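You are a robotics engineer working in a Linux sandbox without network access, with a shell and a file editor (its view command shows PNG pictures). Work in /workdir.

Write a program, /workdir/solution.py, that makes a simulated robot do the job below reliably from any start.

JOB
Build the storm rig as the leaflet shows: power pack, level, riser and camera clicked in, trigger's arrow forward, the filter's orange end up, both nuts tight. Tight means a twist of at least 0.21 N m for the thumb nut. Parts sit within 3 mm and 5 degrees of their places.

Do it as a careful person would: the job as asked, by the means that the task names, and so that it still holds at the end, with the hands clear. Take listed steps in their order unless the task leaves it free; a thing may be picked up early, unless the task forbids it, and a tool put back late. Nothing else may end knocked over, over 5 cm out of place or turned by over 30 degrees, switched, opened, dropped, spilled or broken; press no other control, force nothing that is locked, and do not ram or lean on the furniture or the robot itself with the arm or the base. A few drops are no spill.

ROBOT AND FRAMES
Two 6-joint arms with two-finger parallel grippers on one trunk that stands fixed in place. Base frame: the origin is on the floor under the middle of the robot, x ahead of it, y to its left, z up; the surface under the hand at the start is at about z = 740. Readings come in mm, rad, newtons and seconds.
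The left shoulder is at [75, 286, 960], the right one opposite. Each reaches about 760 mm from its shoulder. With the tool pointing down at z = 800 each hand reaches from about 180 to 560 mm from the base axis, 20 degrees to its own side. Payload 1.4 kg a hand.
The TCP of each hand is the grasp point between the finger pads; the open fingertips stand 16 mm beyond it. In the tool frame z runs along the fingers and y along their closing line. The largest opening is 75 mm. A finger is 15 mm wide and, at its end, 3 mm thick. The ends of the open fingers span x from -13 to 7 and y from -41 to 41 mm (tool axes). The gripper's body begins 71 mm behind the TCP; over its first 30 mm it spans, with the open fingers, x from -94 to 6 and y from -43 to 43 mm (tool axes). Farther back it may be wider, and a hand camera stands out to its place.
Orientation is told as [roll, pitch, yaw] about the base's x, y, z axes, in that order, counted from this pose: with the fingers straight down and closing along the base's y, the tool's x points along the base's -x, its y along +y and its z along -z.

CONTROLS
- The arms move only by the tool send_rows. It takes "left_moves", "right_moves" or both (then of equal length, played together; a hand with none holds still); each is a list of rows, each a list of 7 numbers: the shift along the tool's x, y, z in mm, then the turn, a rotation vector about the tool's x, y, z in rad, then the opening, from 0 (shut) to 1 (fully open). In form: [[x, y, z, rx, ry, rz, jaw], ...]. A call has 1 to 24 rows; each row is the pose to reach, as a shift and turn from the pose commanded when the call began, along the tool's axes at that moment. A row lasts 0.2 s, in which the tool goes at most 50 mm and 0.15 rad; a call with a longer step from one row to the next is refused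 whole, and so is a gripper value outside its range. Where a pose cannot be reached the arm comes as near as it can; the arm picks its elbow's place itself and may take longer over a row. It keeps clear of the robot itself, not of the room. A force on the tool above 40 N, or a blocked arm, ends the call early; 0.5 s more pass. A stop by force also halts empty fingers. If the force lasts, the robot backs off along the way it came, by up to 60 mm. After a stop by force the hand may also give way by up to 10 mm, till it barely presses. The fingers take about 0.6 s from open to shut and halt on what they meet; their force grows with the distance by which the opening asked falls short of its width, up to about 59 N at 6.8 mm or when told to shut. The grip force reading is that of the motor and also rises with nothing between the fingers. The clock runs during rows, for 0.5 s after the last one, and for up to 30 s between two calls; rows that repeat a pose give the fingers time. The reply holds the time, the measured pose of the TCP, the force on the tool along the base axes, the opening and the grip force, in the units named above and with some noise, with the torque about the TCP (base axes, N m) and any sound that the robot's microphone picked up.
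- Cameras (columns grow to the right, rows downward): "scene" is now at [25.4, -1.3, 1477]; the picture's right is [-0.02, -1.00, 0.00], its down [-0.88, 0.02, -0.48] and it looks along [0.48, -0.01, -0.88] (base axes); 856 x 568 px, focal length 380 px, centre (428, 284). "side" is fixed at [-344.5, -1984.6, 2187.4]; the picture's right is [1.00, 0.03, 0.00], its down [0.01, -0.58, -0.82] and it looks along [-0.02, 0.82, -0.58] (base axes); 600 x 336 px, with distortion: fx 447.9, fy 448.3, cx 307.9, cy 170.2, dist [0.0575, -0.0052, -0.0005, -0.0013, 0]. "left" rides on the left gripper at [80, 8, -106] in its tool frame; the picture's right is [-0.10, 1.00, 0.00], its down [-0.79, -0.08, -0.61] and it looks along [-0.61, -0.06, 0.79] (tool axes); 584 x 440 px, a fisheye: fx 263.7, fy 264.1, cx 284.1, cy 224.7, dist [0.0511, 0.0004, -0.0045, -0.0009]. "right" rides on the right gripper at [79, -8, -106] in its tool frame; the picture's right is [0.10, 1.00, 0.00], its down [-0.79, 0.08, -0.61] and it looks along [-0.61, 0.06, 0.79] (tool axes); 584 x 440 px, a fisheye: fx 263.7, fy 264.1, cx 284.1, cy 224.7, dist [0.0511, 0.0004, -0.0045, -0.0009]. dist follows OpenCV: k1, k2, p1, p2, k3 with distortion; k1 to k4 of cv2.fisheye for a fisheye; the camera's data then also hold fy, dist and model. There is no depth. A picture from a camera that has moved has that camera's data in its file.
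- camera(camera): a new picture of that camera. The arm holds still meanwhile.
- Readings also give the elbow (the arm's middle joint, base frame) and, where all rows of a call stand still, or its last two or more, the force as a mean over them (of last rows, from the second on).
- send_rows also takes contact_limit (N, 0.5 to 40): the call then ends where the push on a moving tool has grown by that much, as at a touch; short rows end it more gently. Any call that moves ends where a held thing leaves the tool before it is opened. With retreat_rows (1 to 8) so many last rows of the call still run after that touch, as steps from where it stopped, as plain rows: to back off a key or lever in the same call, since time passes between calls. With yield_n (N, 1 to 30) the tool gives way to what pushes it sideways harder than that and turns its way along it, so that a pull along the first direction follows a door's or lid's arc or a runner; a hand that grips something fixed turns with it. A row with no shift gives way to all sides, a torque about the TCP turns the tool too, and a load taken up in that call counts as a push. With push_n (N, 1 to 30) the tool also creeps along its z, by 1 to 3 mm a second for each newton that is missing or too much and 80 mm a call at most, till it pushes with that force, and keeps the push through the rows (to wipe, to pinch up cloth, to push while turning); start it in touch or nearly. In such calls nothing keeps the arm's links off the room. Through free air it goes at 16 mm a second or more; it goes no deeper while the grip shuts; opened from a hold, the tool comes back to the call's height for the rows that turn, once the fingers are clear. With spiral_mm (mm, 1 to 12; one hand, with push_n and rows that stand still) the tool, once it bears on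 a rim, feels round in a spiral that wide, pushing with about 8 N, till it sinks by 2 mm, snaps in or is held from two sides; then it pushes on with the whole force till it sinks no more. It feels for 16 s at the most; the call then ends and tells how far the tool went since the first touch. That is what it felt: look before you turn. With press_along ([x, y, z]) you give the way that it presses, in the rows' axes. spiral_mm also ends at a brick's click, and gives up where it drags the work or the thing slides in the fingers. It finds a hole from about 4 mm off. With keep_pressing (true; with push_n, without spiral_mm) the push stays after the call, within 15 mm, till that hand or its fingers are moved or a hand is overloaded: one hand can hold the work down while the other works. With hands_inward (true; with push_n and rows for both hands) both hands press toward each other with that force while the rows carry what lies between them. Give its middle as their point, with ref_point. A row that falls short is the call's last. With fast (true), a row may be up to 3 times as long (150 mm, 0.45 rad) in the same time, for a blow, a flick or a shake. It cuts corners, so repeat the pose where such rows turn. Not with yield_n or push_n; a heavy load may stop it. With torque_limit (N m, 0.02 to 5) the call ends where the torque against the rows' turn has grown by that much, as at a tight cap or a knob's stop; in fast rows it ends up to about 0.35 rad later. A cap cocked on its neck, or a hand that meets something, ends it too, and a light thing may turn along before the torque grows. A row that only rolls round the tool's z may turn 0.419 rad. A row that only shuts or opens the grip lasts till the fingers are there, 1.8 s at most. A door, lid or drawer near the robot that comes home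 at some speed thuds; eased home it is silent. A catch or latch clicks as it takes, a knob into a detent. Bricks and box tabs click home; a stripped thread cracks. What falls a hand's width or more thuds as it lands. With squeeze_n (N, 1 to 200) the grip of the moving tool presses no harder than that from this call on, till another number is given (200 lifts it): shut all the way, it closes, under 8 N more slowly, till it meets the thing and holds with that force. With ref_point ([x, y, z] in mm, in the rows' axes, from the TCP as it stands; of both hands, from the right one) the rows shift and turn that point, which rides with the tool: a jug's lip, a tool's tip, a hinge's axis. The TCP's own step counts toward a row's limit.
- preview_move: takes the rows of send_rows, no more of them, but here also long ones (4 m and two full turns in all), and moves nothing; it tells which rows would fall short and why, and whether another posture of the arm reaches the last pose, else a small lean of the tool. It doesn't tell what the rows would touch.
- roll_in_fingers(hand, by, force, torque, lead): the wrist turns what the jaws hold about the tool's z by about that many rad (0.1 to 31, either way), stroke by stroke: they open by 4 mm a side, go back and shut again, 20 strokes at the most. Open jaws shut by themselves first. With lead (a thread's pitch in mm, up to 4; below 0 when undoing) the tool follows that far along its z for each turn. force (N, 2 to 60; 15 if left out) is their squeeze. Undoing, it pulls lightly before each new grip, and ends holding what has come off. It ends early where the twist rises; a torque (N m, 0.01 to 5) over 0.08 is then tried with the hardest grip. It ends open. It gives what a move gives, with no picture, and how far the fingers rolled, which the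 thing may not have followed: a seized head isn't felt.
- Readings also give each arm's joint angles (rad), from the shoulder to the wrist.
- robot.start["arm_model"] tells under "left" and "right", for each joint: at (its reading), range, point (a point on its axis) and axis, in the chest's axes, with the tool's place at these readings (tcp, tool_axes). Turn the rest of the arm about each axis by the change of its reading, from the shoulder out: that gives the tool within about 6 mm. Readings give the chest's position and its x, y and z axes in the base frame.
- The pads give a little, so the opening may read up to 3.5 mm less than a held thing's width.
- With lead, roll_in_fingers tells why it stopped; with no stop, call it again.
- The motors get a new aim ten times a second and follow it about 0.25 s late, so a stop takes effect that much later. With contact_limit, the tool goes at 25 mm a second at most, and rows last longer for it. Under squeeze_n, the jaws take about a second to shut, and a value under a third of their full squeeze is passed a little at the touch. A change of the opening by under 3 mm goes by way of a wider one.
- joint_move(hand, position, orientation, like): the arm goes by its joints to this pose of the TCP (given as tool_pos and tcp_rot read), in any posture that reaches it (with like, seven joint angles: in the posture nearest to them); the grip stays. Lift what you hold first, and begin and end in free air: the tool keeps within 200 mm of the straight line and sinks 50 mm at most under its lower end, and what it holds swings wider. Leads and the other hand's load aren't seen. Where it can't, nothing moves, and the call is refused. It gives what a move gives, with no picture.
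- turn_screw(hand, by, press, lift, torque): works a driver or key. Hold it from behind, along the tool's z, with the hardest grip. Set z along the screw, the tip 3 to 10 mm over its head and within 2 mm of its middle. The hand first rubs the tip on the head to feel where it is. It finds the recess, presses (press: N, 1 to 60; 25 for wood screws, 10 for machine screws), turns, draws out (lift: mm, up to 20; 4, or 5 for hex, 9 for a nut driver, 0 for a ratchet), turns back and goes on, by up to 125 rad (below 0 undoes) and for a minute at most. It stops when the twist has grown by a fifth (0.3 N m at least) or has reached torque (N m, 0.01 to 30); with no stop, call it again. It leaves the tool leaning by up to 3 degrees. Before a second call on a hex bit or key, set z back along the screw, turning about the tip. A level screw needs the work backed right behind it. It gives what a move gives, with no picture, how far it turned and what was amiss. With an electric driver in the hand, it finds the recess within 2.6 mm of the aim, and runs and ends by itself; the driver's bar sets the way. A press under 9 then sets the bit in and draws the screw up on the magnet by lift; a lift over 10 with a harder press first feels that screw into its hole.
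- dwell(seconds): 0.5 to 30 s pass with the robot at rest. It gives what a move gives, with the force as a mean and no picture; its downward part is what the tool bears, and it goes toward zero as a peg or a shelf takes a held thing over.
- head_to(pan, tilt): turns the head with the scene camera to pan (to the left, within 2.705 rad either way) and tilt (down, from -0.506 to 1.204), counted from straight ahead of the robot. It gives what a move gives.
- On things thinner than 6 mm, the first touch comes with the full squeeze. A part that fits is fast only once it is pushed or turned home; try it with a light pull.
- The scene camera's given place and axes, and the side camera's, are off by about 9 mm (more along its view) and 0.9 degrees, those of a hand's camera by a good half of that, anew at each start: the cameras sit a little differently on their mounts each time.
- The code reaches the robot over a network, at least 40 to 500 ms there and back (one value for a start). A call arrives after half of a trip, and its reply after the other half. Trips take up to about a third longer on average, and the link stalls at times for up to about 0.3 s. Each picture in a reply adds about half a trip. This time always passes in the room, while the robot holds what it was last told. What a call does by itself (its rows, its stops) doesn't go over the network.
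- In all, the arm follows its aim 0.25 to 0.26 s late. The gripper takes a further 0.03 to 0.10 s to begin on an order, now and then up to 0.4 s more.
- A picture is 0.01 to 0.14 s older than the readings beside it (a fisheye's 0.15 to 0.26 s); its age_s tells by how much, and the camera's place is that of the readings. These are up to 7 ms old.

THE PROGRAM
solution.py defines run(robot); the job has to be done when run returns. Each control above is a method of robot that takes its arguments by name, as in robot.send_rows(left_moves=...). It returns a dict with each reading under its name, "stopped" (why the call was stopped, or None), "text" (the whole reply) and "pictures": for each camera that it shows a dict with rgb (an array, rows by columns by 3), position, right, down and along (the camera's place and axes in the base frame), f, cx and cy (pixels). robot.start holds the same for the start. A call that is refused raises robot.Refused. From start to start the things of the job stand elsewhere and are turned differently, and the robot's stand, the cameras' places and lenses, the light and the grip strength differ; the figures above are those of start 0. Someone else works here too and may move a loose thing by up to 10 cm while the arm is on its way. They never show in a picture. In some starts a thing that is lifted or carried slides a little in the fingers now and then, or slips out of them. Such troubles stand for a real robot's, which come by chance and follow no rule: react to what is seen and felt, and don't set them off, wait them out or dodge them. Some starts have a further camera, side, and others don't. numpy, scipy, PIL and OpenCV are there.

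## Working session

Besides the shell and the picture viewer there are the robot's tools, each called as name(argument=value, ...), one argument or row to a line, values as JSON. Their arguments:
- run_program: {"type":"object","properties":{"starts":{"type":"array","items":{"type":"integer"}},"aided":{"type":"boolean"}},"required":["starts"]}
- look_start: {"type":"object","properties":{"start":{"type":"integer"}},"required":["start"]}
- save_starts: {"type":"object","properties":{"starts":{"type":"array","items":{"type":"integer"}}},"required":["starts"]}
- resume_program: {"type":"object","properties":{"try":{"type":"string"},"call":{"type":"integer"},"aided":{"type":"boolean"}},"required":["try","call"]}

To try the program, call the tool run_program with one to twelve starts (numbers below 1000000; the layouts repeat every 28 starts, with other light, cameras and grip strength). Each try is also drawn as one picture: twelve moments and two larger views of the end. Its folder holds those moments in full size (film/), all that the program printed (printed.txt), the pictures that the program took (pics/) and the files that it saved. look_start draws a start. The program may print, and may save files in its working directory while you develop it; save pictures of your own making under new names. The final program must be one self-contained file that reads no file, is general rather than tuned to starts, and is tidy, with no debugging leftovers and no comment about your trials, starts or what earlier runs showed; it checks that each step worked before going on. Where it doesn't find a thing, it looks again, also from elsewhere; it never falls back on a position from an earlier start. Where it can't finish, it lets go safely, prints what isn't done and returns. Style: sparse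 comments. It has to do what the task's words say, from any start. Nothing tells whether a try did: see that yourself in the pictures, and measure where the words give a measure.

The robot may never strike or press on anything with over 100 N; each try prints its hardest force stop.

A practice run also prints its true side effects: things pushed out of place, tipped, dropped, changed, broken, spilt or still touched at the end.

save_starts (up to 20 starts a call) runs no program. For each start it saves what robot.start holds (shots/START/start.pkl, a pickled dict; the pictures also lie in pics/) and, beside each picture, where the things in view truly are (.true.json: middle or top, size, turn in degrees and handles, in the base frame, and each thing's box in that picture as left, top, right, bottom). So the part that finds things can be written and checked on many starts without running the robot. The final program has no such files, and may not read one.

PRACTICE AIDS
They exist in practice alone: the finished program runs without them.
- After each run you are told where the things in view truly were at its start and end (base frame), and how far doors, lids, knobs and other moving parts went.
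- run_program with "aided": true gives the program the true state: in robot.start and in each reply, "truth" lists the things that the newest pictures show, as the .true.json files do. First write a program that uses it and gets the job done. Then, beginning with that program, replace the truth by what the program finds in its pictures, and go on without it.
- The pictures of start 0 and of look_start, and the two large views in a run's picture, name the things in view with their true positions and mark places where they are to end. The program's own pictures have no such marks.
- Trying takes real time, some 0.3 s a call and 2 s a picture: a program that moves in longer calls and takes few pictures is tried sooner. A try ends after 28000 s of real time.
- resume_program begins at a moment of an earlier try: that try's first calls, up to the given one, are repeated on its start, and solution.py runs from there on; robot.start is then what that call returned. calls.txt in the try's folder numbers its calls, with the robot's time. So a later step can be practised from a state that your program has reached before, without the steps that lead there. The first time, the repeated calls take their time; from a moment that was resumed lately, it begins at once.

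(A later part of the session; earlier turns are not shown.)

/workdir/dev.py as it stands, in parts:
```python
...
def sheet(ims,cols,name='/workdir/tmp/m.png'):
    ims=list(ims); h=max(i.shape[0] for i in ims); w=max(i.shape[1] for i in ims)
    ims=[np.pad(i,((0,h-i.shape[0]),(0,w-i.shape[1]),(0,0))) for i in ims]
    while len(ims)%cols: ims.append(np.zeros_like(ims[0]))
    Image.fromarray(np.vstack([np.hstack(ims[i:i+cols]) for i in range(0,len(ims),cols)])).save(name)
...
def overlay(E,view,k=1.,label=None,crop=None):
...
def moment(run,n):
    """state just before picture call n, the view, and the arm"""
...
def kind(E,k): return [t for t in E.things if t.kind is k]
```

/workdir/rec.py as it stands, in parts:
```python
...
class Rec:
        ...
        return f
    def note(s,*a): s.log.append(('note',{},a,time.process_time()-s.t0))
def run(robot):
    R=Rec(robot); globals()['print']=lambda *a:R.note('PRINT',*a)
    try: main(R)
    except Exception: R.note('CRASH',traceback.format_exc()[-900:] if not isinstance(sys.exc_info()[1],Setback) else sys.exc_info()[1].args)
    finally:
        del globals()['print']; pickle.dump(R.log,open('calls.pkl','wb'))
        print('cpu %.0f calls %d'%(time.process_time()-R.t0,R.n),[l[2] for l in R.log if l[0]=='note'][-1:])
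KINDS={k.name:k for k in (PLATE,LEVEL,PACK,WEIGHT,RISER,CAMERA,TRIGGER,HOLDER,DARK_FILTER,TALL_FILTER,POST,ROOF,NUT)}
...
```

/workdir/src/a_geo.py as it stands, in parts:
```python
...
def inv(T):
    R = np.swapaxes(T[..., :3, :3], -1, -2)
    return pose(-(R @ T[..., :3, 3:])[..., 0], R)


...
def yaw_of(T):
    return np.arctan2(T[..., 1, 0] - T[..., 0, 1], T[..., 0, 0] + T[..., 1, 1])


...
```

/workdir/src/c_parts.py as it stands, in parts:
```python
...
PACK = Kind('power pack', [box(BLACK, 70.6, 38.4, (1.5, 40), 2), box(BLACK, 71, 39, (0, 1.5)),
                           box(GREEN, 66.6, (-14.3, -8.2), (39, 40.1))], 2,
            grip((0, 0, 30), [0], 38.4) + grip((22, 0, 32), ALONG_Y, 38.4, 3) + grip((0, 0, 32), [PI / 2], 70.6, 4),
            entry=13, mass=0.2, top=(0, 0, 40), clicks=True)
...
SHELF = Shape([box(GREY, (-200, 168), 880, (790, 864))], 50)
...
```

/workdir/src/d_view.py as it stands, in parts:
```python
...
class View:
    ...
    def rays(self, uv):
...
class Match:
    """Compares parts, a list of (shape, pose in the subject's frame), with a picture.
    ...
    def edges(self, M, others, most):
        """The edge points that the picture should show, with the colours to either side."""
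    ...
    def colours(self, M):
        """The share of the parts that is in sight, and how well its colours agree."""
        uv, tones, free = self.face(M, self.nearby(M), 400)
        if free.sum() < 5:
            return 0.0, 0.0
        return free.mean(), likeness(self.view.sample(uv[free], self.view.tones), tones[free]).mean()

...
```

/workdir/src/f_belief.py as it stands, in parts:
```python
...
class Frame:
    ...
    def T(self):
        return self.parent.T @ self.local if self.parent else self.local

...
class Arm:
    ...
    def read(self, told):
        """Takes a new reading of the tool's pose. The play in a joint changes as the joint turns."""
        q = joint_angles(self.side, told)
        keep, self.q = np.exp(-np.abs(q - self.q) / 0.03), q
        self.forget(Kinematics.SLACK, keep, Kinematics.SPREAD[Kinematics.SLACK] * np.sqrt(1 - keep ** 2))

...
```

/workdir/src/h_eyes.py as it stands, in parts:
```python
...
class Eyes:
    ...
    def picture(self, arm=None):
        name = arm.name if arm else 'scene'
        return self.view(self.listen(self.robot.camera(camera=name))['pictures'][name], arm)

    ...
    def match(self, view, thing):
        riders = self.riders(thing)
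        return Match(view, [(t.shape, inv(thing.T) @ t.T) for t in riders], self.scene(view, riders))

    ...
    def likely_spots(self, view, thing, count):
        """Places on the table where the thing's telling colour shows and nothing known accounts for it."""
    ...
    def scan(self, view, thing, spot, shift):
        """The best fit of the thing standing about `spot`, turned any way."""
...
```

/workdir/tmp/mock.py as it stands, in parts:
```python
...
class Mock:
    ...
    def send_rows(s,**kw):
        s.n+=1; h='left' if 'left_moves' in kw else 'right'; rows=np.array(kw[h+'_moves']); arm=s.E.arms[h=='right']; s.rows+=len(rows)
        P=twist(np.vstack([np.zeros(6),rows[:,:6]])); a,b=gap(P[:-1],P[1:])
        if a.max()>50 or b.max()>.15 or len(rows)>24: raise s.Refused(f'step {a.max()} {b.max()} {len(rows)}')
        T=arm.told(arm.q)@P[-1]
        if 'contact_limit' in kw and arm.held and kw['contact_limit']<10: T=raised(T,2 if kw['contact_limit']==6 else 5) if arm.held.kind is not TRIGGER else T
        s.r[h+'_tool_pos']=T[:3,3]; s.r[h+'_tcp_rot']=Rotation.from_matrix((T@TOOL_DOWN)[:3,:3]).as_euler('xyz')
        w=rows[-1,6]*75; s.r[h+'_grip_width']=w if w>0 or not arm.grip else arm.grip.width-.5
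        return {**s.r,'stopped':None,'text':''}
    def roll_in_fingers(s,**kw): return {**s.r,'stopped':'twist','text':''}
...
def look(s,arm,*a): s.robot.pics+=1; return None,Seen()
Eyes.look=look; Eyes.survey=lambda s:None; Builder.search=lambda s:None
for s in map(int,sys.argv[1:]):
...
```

```bash
cd /workdir; python show.py '020*' 0 | cut -c1-220
```

```text
== 020_start1
26 plate [347.8 -54.2] -91.1 [320. -100.] -75.0 []
43 step 0 bubble level right 0.0 1.3 False
63 aimed [0.1 -0.5 8.8]
65 lowered [-0.6 0.8 -0.3]
66 r 8 {'push_n': 12} [290.7 -201.5 774.8] F [1. -1. 13.] w 23.2 heard: snap
66 pressed [-0.7 0.3 -2.5]
67 seen [-0.2 0.6 -2.2]
70 left [0. 0. 0.3] ['snap']
70 step 1 power pack right 20.0 1.6 False
89 aimed [-0.9 -0.2 15. ]
94 lowered [-0.5 -0. -0.4]
95 r 8 {'push_n': 12} [385. -79.4 784.7] F [2. 1. 12.] w 38.2 heard: snap
95 pressed [-0.6 -0.8 -2.8]
96 seen [-1.7 -0.2 -1.5]
99 left [-0.3 0. -0.5] ['snap']
99 step 2 round weight left 0.0 1.7 False
120 aimed [-1.3 0.4 26.1]
125 lowered [-0. -1. 0.1]
126 pressed [-1.1 -0.6 -1.7]
127 seen [-0.1 -0.2 -1.3]
130 left [-0.2 0.1 -0.6] ['snap']
130 step 3 round weight left 30.0 2.6 False
152 aimed [-0. -0.5 25.4]
157 lowered [0.8 0.3 14.1]
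158 pressed [1.1 -1.7 -4.3]
159 seen [2.7 -0.3 -1.4]
162 left [0.1 -0.1 -0.2] ['snap']
162 step 4 camera riser right 12.0 1.7 False
184 aimed [-1. 0.2 16. ]
188 lowered [1.2 -0.1 1.2]
189 r 8 {'push_n': 12} [321. -96.8 800.9] F [-0. 2. 12.] w 65.7 heard: snap
189 pressed [1.5 0. -0.8]
190 seen [0.2 0.2 -0. ]
193 left [-0.1 -0. 0.5] ['snap']
193 step 5 silver camera right 0.0 0.0 False
211 aimed [-0. -1.5 9. ]
216 r 6 {'contact_limit': 6} [338.2 -128.6 865.7] F [2. 1. -3.] w 41.9 heard: snap stopped in row 6 (right hand): the force on the tool changed by as much as was asked; the commanded pose now lies on the row's line, as f
216 lowered [0.8 -0.4 -0.2]
217 seen [0.4 -1.2 -0.1]
220 left [0.1 -0. -0. ] ['snap']
== 020_start4
26 plate [409.9 -35.1] -91.4 [300. -20.] -91.4 ['thumb nut', 'bubble level']
76 PRINT Setback: the right hand met something on its way.
79 plate [365.4 -29.6] -91.0 [300. -20.] -91.0 []
97 step 0 bubble level left 0.0 1.0 False
116 aimed [-0.7 1.3 8.9]
121 lowered [-0.9 -0.5 7.3]
122 l 6 {'push_n': 10, 'spiral_mm': 3} [255.8 -110.3 775.4] F [4. -4. 2.] w 23.4 the left tool went since the first touch: [0.7, -0.2, -5.8] heard: snap stopped in row 6 (left hand): it sank and bears again, or is held f
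122 spiral [0.8 0.2 -0.6]
123 seen [0.5 0.6 -1.3]
126 left [0.1 0.2 -0.8] ['snap']
126 step 1 power pack right 30.0 1.0 False
146 aimed [-0.2 0.1 15.4]
149 lowered [-2. 0.1 0.8]
150 r 8 {'push_n': 12} [365.6 -16.7 791.1] F [-2. -2. 12.] w 38.2 heard: snap
150 pressed [-2.6 -0.8 -1.2]
151 seen [-1.8 -0. -0.5]
154 left [0.1 0.1 0.2] ['snap']
154 step 2 round weight left 30.0 2.6 False
176 aimed [0.5 1.1 28.1]
179 lowered [0.9 1.4 0.1]
180 pressed [0.2 2.4 -3.1]
181 seen [1.8 2.9 -1.6]
184 left [0.2 0.1 -0.2] ['snap']
184 step 3 round weight left 38.0 2.9 False
206 aimed [1.1 1.5 29.8]
211 lowered [1.1 1.2 -0. ]
212 pressed [0.9 2.8 -2.9]
213 seen [2.5 3.5 -0.7]
216 left [0.2 0.2 0. ] ['snap']
216 step 4 camera riser right 0.0 1.1 True
234 step 4 camera riser right 0.0 0.9 False
254 aimed [-1.4 2. 17.3]
258 lowered [-1.7 -0.8 1.6]
259 r 8 {'push_n': 12} [297.4 -11.7 806.4] F [-2. -1. 10.] w 65.5 heard: snap
259 pressed [-1.3 -0.3 -0.5]
260 seen [-0.5 0.1 0.1]
263 left [-0.1 -0. 0.5] ['snap']
263 step 5 silver camera right 0.0 1.1 False
281 aimed [-0.1 0.8 9.1]
286 lowered [-0.1 -0. 5.3]
287 r 6 {'push_n': 10, 'spiral_mm': 3} [311.9 -56.6 868.1] F [1. 5. 3.] w 41.7 the right tool went since the first touch: [-1.3, 1.4, -5.7] heard: snap stopped in row 6 (right hand): it sank and bears again, or is held f
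287 spiral [-0.3 -1.3 -0.2]
288 seen [-0.3 -1.3 -0.2]
291 left [-0.1 -0.2 0.3] ['snap']
== 020_start5
30 plate [442. -241.4] -94.7 [400. -200.] -90.0 []
48 step 0 bubble level right 0.0 1.0 False
66 aimed [-0.3 -0.4 9.2]
71 lowered [-0.1 0.9 4.3]
72 spiral [-0. 0.6 -1.9]
73 pressed [0.7 0.7 -2.1]
74 seen [0.1 0.8 -1.8]
77 left [-0.1 0.3 -1.3] ['snap']
82 r 7 {'contact_limit': 5} [350.6 -296.9 783.8] F [1. 0. 3.] w 0.0 heard: snap stopped in row 4 (right hand): the force on the tool changed by as much as was asked; the commanded pose now lies on the row's line, as far 
84 pressed home [-0.1 0.4 -1.2] ['snap']
84 step 1 power pack right 0.0 0.3 False
95 PRINT Setback: the fingers did not get hold of the power pack.
97 step 1 power pack right 0.0 0.3 False
99 PRINT Setback: the power pack does not show where it was expected.
101 step 1 power pack right 0.0 0.3 False
103 PRINT Setback: the power pack does not show where it was expected.
103 CRASH ('the power pack does not show where it was expected',)
== 020_start8
26 plate [351. -56.8] -90.4 [351. -56.8] -90.4 []
26 step 0 bubble level right 12.0 1.3 False
28 PRINT Setback: the bubble level does not show where it was expected.
30 step 0 bubble level right 12.0 1.3 False
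48 aimed [1.3 -1.3 8.7]
51 lowered [-0.3 0.1 -0.2]
52 pressed [0.3 0.8 -2.7]
53 seen [-0.2 0.4 -2.6]
56 left [-0.4 0. -1.4] ['snap']
61 r 7 {'contact_limit': 5} [289.6 -133. 785.2] F [1. 1. 3.] w 0.0 heard: snap stopped in row 4 (right hand): the force on the tool changed by as much as was asked; the commanded pose now lies on the row's line, as far a
63 pressed home [-0.6 0.2 -2.1] ['snap']
63 PRINT Setback: no way to bring a power pack to its place.
66 PRINT Setback: no way to bring a power pack to its place.
67 PRINT Setback: no way to bring a power pack to its place.
67 CRASH ('no way to bring a power pack to its place',)
```

```bash
cd /workdir && sed -i "s/\[l\[2\] for l in R.log if l\[0\]=='note'\]\[-1:\])/[str(l[2])[:200] for l in R.log if l[0]=='note' and l[2][0] not in('mark','state')][-1:])/" rec.py && sed -i "s/def note(s,\*a): s.log.append(('note',{},a,/def note(s,*a): s.log.append(('note',{},tuple(list(x) if isinstance(x,list) else x for x in a),/" rec.py && python show.py '020_start5' 3 84 103 | cut -c1-220;  python show.py '020_start4' 3 66 80 | cut -c1-220; python show.py '020_start8' 1 26 32 | cut -c1-220
```

```text
== 020_start5
84 look plat0.89/3 roof0.90/1 came0.76/0 pack0.76/2 rise0.77/0 stan0.74/2 nut0.90/0 nut0.81/1 filt0.86/0 leve0.78/1
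84 pressed home [-0.1 0.4 -1.2] ['snap']
84 step 1 power pack right 0.0 0.3 False
85 r 10  [277.8 -221. 833.8] F [0. 1. 1.] w 56.2 
86 look plat0.90/1 roof0.90/2 pack0.86/2 came0.75/1 hold0.90/0 rise0.76/0 nut0.92/0 nut0.86/1
87 r 3  [276.1 -223.1 825.4] F [-0. 0. 1.] w 56.2 
88 r 5  [277.7 -221.5 798.9] F [0. 0. 0.] w 56.2 
89 look plat0.90/2 roof0.82/2 !pack0.00/0 came0.71/1 rise0.80/0 nut0.95/1 nut0.82/1 FOUND pack 63mm 5deg
90 r 16 {'contact_limit': 14} [267.6 -284.3 774.9] F [-1. 1. 3.] w 55.9 
91 r 4 {'contact_limit': 14} [266.3 -285.9 774.1] F [1. 0. 2.] w 55.9 
92 r 3 {'contact_limit': 14} [266.3 -286.7 774.9] F [0. 0. -2.] w 55.9 
93 r 1  [266. -287.9 775. ] F [1. -0. -1.] w 0.0 
94 r 1  [266.8 -288.1 775. ] F [-1. 0. 1.] w 56.4 
95 r 7  [266.1 -288.6 831.7] F [1. -0. -1.] w 56.4 
95 PRINT Setback: the fingers did not get hold of the power pack.
96 r 19  [77.2 -533. 1005.8] F [-0. 0. 0.] w 56.4 
97 survey plat0.90/1 roof0.99/3 leaf0.88/11 rise0.77/1 nut0.93/1 !nut0.43/36 trig0.89/1 stan0.77/1 came0.87/2 stan0.89/2 !pack0.00/0 weig0.96/3 weig0.95/1 hold0.90/2
97 step 1 power pack right 0.0 0.3 False
98 r 19  [265.6 -288.4 832.4] F [-1. -1. 0.] w 56.4 
99 look plat0.87/1 roof0.79/1 came0.76/0 !pack0.00/0 hold0.90/2 rise0.80/0 !nut0.12/1 nut0.96/0
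99 PRINT Setback: the power pack does not show where it was expected.
100 r 19  [78.8 -534.7 1008. ] F [1. -1. 0.] w 56.4 
101 survey plat0.90/1 roof0.99/3 leaf0.89/11 rise0.78/1 nut0.93/1 !nut0.43/36 trig0.89/1 stan0.78/1 came0.87/2 stan0.89/2 !pack0.00/0 weig0.96/3 weig0.95/1 hold0.89/2
101 step 1 power pack right 0.0 0.3 False
102 r 19  [266. -287.1 828.9] F [2. -0. 0.] w 56.4 
103 look plat0.87/1 roof0.78/1 came0.73/0 !pack0.00/0 hold0.88/1 rise0.75/0 !nut0.10/2 nut0.96/0
103 PRINT Setback: the power pack does not show where it was expected.
103 CRASH ('the power pack does not show where it was expected',)
== 020_start4
66 r 6  [416.1 -26.4 793.8] F [1. 0. 1.] w 63.2 
67 look plat0.88/1 roof0.95/1 came0.66/1 stan0.91/0 nut0.95/0 post0.97/0
68 r 7 {'contact_limit': 14} [415. -25.7 768.9] F [0. 0. 1.] w 63.2 
69 r 1  [415.1 -24.4 768.7] F [4. 4. 3.] w 44.9 
70 r 4  [414.7 -24.5 771.2] F [-3. -1. -14.] w 44.9 
71 r 4  [418.4 -24.7 774.6] F [-2. -2. -21.] w 44.9 
72 r 3  [417.7 -25.8 777.7] F [2. 2. -24.] w 44.9 
73 r 3  [417.1 -25.9 781. ] F [0. 0. -23.] w 44.9 
74 r 6  [377.7 -20.8 785.7] F [3. 2. -24.] w 44.9 
75 r 3  [377.4 -18.7 782.6] F [4. 2. -21.] w 44.9 
76 r 6  [332. -14.5 793.4] F [1. -1. -1.] w 0.0 stopped in row 6 (right hand): the held thing left the tool; the commanded pose is now the measured one
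76 PRINT Setback: the right hand met something on its way.
77 r 13  [371.3 -400.2 938.6] F [1. -0. 0.] w 74.9 
78 r 13  [75. -535. 1005.9] F [1. -1. 1.] w 74.9 
79 survey roof0.98/2 leaf0.89/10 rise0.89/1 nut0.89/2 nut0.92/2 leve0.87/2 trig0.88/1 stan0.79/1 came0.77/1 stan0.89/2 pack0.80/0 weig0.96/8 weig0.96/3 hold0.90/0 +plat
79 plate [365.4 -29.6] -91.0 [300. -20.] -91.0 []
80 r 13  [421.9 -304.3 926.1] F [-4. -0. -1.] w 63.2 
== 020_start8
26 survey plat0.90/0 roof0.74/3 leaf0.89/11 rise0.73/3 nut0.90/0 nut0.90/1 trig0.85/4 stan0.82/1 came0.84/1 stan0.90/3 pack0.81/3 weig0.95/3 weig0.96/0 hold0.91/1 +leve
26 plate [351. -56.8] -90.4 [351. -56.8] -90.4 []
26 step 0 bubble level right 12.0 1.3 False
28 look plat0.96/3 came0.75/1 rise0.89/2 weig0.96/3 nut0.88/4
28 PRINT Setback: the bubble level does not show where it was expected.
30 survey plat0.91/0 roof0.75/3 leaf0.89/11 rise0.74/1 nut0.90/0 nut0.89/1 leve0.87/7 trig0.85/4 stan0.81/1 came0.85/1 stan0.90/3 pack0.81/3 weig0.95/3 weig0.96/1 hold0.86/1
30 step 0 bubble level right 12.0 1.3 False
32 look plat0.95/1 roof0.80/3 came0.76/1 rise0.90/1 weig0.96/1 leve0.92/2 nut0.85/1
```

```bash
cd /workdir && python show.py '020_start1' 3 33 42 | cut -c1-120; python show.py '020_start5' 3 37 46 | cut -c1-120; cat > tmp/t.py <<'E'
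exec(open('dev.py').read())
ims=[]
for run,n in (('020_start8',28),('020_start5',99),('020_start5',97)):
    E,arm,r=moment(run,n); v=E.picture(arm); im=overlay(E,v,1.,n)
    m=Match(v,[(SHELF,np.eye(4))],[]); M=inv(v.camera.T)
    for x,y in m.edges(M,[],400).uv: cv2.circle(im,(int(x),int(y)),2,(0,255,0),-1)
    ims.append(im[:,-584:][-440:] if arm is None else im)
sheet(ims,3)
E
python tmp/t.py
```

```text
== 020_start1
33 r 4  [344.5 -53.3 768.5] F [0. -1. -18.] w 44.7 
34 r 4  [348.8 -54.9 773.7] F [2. 1. -24.] w 44.7 
35 r 4  [347.4 -55.1 778.8] F [-0. -0. -23.] w 44.7 
36 r 7  [331.5 -77. 780.5] F [3. 3. -22.] w 44.7 
37 r 7  [319.5 -100.6 781. ] F [2. 1. -22.] w 44.7 
38 r 4  [318.7 -98.9 774. ] F [-2. -2. -20.] w 44.7 
39 r 3  [319.4 -99.6 771.1] F [1. 0. -22.] w 44.7 
40 r 6 {'contact_limit': 5} [319.8 -99.6 766.1] F [-0. -1. -3.] w 44.7 stopped in row 4 (right hand): the force on the t
41 r 1  [319.5 -99.5 766.3] F [2. 2. -1.] w 60.8 
42 r 7  [320.1 -100.6 821.7] F [0. -0. -1.] w 60.8 
== 020_start5
37 r 1  [446.5 -246.1 764.8] F [-4. -1. 2.] w 44.8 
38 r 4  [446.5 -246.5 767.7] F [0. -1. -17.] w 44.8 
39 r 4  [450.6 -246.6 772. ] F [-0. -0. -23.] w 44.8 
40 r 3  [448.6 -246.6 777.2] F [5. -0. -23.] w 44.8 
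41 r 6  [423.7 -223.8 778. ] F [2. 1. -23.] w 44.8 
42 r 5  [406.1 -203.8 778. ] F [4. 2. -23.] w 44.8 
43 r 4  [406.4 -203.5 773.1] F [1. -0. -20.] w 44.8 
44 r 3  [405.6 -203.9 768.8] F [-3. -1. -20.] w 44.8 
45 r 6 {'contact_limit': 5} [406.3 -204.3 765.4] F [1. 1. -2.] w 44.8 stopped in row 3 (right hand): the force on the to
46 r 1  [406.1 -204.1 766.3] F [2. 1. -1.] w 60.8 
```

View /workdir/tmp/m.png

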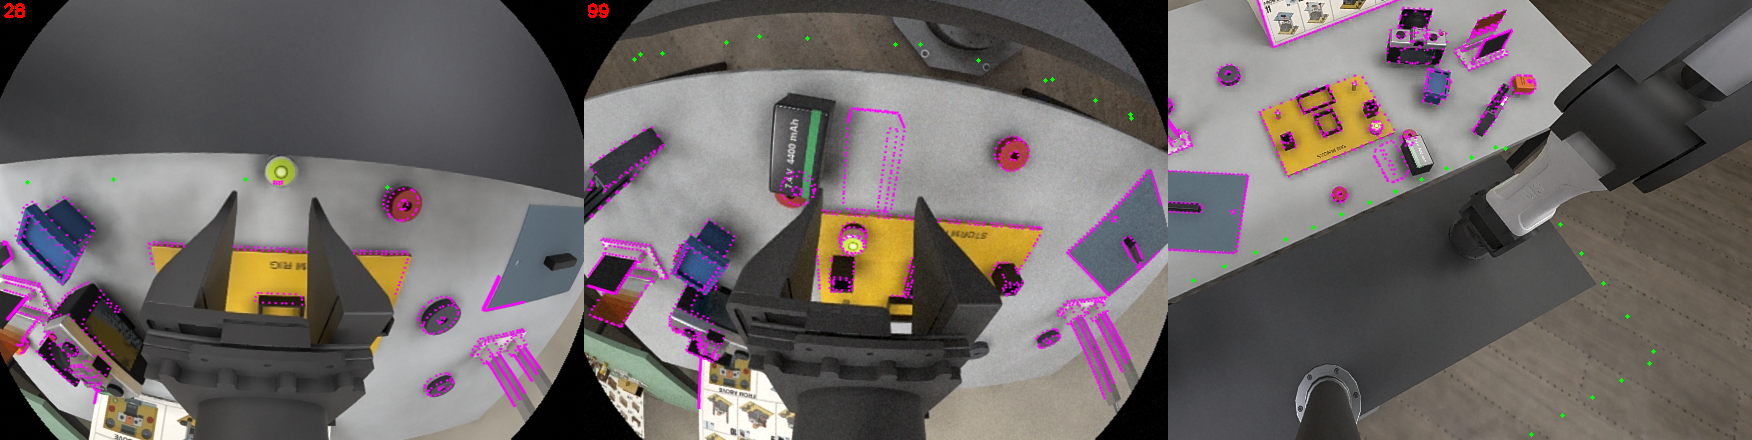

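```bash
cd /workdir && cat > tmp/t.py <<'E'
exec(open('dev.py').read())
for run,n in (('020_start5',99),('020_start5',97)):
    E,arm,r=moment(run,n); v=E.picture(arm); t=kind(E,PACK)[0]; print(E.table)
    sp=E.likely_spots(v,t,5); print(sp)
    for s in sp+[(256,-341)]:
        f=E.scan(v,t,s,4+t.shape.reach/7); T=v.camera.T@f.M; print(s,f.merit,E.match(v,t).colours(f.M),T[:3,3],np.degrees(yaw_of(T)))
# shelf
from scipy.optimize import least_squares
E,arm,r=moment('020_start8',28); v=E.picture(arm); print(v.camera.T[:3,3]); 
def ray(v,u): return v.camera.T[:3,3],v.camera.T[:3,:3]@v.rays(np.array(u,float))
for u in ((280,154),(100,156),(500,167)):
    o,d=ray(v,u); print([ (o+d*(z-o[2])/d[2]) for z in (860,850,840)])
E,arm,r=moment('020_start5',99); v=E.picture(arm)
for u in ((280,0),(100,30),(500,40)):
    o,d=ray(v,u); print([ (o+d*(z-o[2])/d[2]) for z in (860,850,840)])
E,arm,r=moment('020_start5',97); v=E.picture(arm)
for u in ((300,128+300),(272+330,128+165),(272+428,128+285)):
    o,d=ray(v,u); print([ (o+d*(z-o[2])/d[2]) for z in (860,850,840)])
E
python tmp/t.py
```

```text
[[ 120. -832.]
 [ 864.  352.]]
[(np.float64(170.0), np.float64(-197.0)), (np.float64(230.0), np.float64(-322.0)), (np.float64(170.0), np.float64(-252.0)), (np.float64(170.0), np.float64(-142.0)), (np.float64(365.0), np.float64(-417.0))]
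(np.float64(170.0), np.float64(-197.0)) 0.49970993399620056 (np.float64(0.4575), np.float32(0.6868882)) [ 166.18 -209.67  739.97] -89.0422107741558
(np.float64(230.0), np.float64(-322.0)) 0.5185386854417984 (np.float64(0.9975), np.float32(0.6130739)) [ 246.74 -336.43  739.33] 171.73533488111022
(np.float64(170.0), np.float64(-252.0)) 0.4100145399570465 (np.float64(0.4575), np.float32(0.6724477)) [ 166.58 -240.09  740.01] -89.30743073661688
(np.float64(170.0), np.float64(-142.0)) 0.4362261800205007 (np.float64(0.4475), np.float32(0.62239426)) [ 165.57 -160.9   739.9 ] -88.96246210179707
(np.float64(365.0), np.float64(-417.0)) 0.23765957466909818 (np.float64(0.385), np.float32(0.3340203)) [ 379.84 -438.66  740.47] 46.120196318715635
(256, -341) 0.5136336387722107 (np.float64(0.9925), np.float32(0.6117578)) [ 246.78 -336.49  739.14] 171.72306430413175
[[ 120. -832.]
 [ 864.  352.]]
[(np.float64(225.0), np.float64(-312.0)), (np.float64(275.0), np.float64(-317.0)), (np.float64(440.0), np.float64(-457.0)), (np.float64(465.0), np.float64(-412.0)), (np.float64(705.0), np.float64(-152.0))]
(np.float64(225.0), np.float64(-312.0)) 0.5443839220104704 (np.float64(1.0), np.float32(0.38081172)) [ 247.   -336.23  740.35] 171.9567112650107
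(np.float64(275.0), np.float64(-317.0)) 0.5461940602132469 (np.float64(1.0), np.float32(0.38059548)) [ 247.13 -336.36  740.05] 171.94699819898568
(np.float64(440.0), np.float64(-457.0)) 0.7099627941212756 (np.float64(0.145), np.float32(0.6959001)) [ 472.66 -487.17  740.17] 33.21828283506788
(np.float64(465.0), np.float64(-412.0)) 0.5229025495985445 (np.float64(0.5875), np.float32(0.62971246)) [ 482.79 -435.68  740.12] 62.46026051475101
(np.float64(705.0), np.float64(-152.0)) 0.123299568198448 (np.float64(0.56), np.float32(0.09356122)) [ 693.75 -175.27  739.93] -37.90953971209355
(256, -341) 0.5438673646207068 (np.float64(1.0), np.float32(0.3800894)) [ 247.12 -336.38  740.03] 171.9491692140478
[142.63 -65.78 949.09]
[array([159.52, -63.8 , 860.  ]), array([161.42, -63.58, 850.  ]), array([163.32, -63.35, 840.  ])]
[array([ 159.87, -132.63,  860.  ]), array([ 161.81, -140.14,  850.  ]), array([ 163.75, -147.64,  840.  ])]
[array([154.59,  30.65, 860.  ]), array([155.93,  41.48, 850.  ]), array([157.28,  52.3 , 840.  ])]
[array([ 155.72, -293.39,  860.  ]), array([ 154.09, -293.63,  850.  ]), array([ 152.46, -293.88,  840.  ])]
[array([ 162.21, -356.13,  860.  ]), array([ 161.29, -363.17,  850.  ]), array([ 160.36, -370.2 ,  840.  ])]
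[array([ 148.27, -211.96,  860.  ]), array([ 145.84, -203.39,  850.  ]), array([ 143.4 , -194.81,  840.  ])]
[array([139.55, 130.64, 860.  ]), array([141.57, 133.28, 850.  ]), array([143.58, 135.92, 840.  ])]
[array([ 138.4 , -412.42,  860.  ]), array([ 140.4 , -418.74,  850.  ]), array([ 142.4 , -425.06,  840.  ])]
[array([ -88.5 , -430.98,  860.  ]), array([ -90.25, -437.61,  850.  ]), array([ -91.99, -444.24,  840.  ])]
```

```bash
cd /workdir && sed -i "s/return {\*\*s.r,'stopped':None,'text':''}$/return {**s.r,'stopped':None,'text':'',**({'heard':'snap'} if 'push_n' in kw else {})}/; s/^Eyes.look=look; /Skills.see_held=lambda *a:True; Eyes.look=look; /" tmp/mock.py && (python tmp/mock.py $(seq 0 2 27) > tmp/mo_a.txt 2>&1 & python tmp/mock.py $(seq 1 2 27) > tmp/mo_b.txt 2>&1; wait); cat tmp/mo_a.txt tmp/mo_b.txt | grep -v "GAVE UP" | uniq | cut -c1-260
```

```text
Traceback (most recent call last):
  File "/workdir/tmp/mock.py", line 38, in <module>
    E.swing_clear(); E.persist(E.place_plate)
    ~~~~~~~~~~~~~^^
  File "/workdir/src/i_hands.py", line 99, in swing_clear
    if self.follow(arm, q):
       ~~~~~~~~~~~^^^^^^^^
  File "/workdir/src/i_hands.py", line 47, in follow
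    reply = self.play(arm, inv(arm.told(arm.q)) @ part, **options)
  File "/workdir/src/i_hands.py", line 40, in play
    return self.command('send_rows', **{arm.name + '_moves': rows}, **options)
           ~~~~~~~~~~~~^^^^^^^^^^^^^^^^^^^^^^^^^^^^^^^^^^^^^^^^^^^^^^^^^^^^^^^
  File "/workdir/src/i_hands.py", line 33, in command
    return self.take(getattr(self.robot, name)(**arguments))
           ~~~~~~~~~^^^^^^^^^^^^^^^^^^^^^^^^^^^^^^^^^^^^^^^^
  File "/workdir/src/h_eyes.py", line 45, in take
    return self.listen(reply)
           ~~~~~~~~~~~^^^^^^^
  File "/workdir/src/h_eyes.py", line 48, in listen
    self.sounds += re.findall(r'\w+', str(reply.get('heard', '')))
    ^^^^^^^^^^^
AttributeError: 'Builder' object has no attribute 'sounds'
Traceback (most recent call last):
  File "/workdir/tmp/mock.py", line 38, in <module>
    E.swing_clear(); E.persist(E.place_plate)
    ~~~~~~~~~~~~~^^
  File "/workdir/src/i_hands.py", line 99, in swing_clear
    if self.follow(arm, q):
       ~~~~~~~~~~~^^^^^^^^
  File "/workdir/src/i_hands.py", line 47, in follow
    reply = self.play(arm, inv(arm.told(arm.q)) @ part, **options)
  File "/workdir/src/i_hands.py", line 40, in play
    return self.command('send_rows', **{arm.name + '_moves': rows}, **options)
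           ~~~~~~~~~~~~^^^^^^^^^^^^^^^^^^^^^^^^^^^^^^^^^^^^^^^^^^^^^^^^^^^^^^^
  File "/workdir/src/i_hands.py", line 33, in command
    return self.take(getattr(self.robot, name)(**arguments))
           ~~~~~~~~~^^^^^^^^^^^^^^^^^^^^^^^^^^^^^^^^^^^^^^^^
  File "/workdir/src/h_eyes.py", line 45, in take
    return self.listen(reply)
           ~~~~~~~~~~~^^^^^^^
  File "/workdir/src/h_eyes.py", line 48, in listen
    self.sounds += re.findall(r'\w+', str(reply.get('heard', '')))
    ^^^^^^^^^^^
AttributeError: 'Builder' object has no attribute 'sounds'
```

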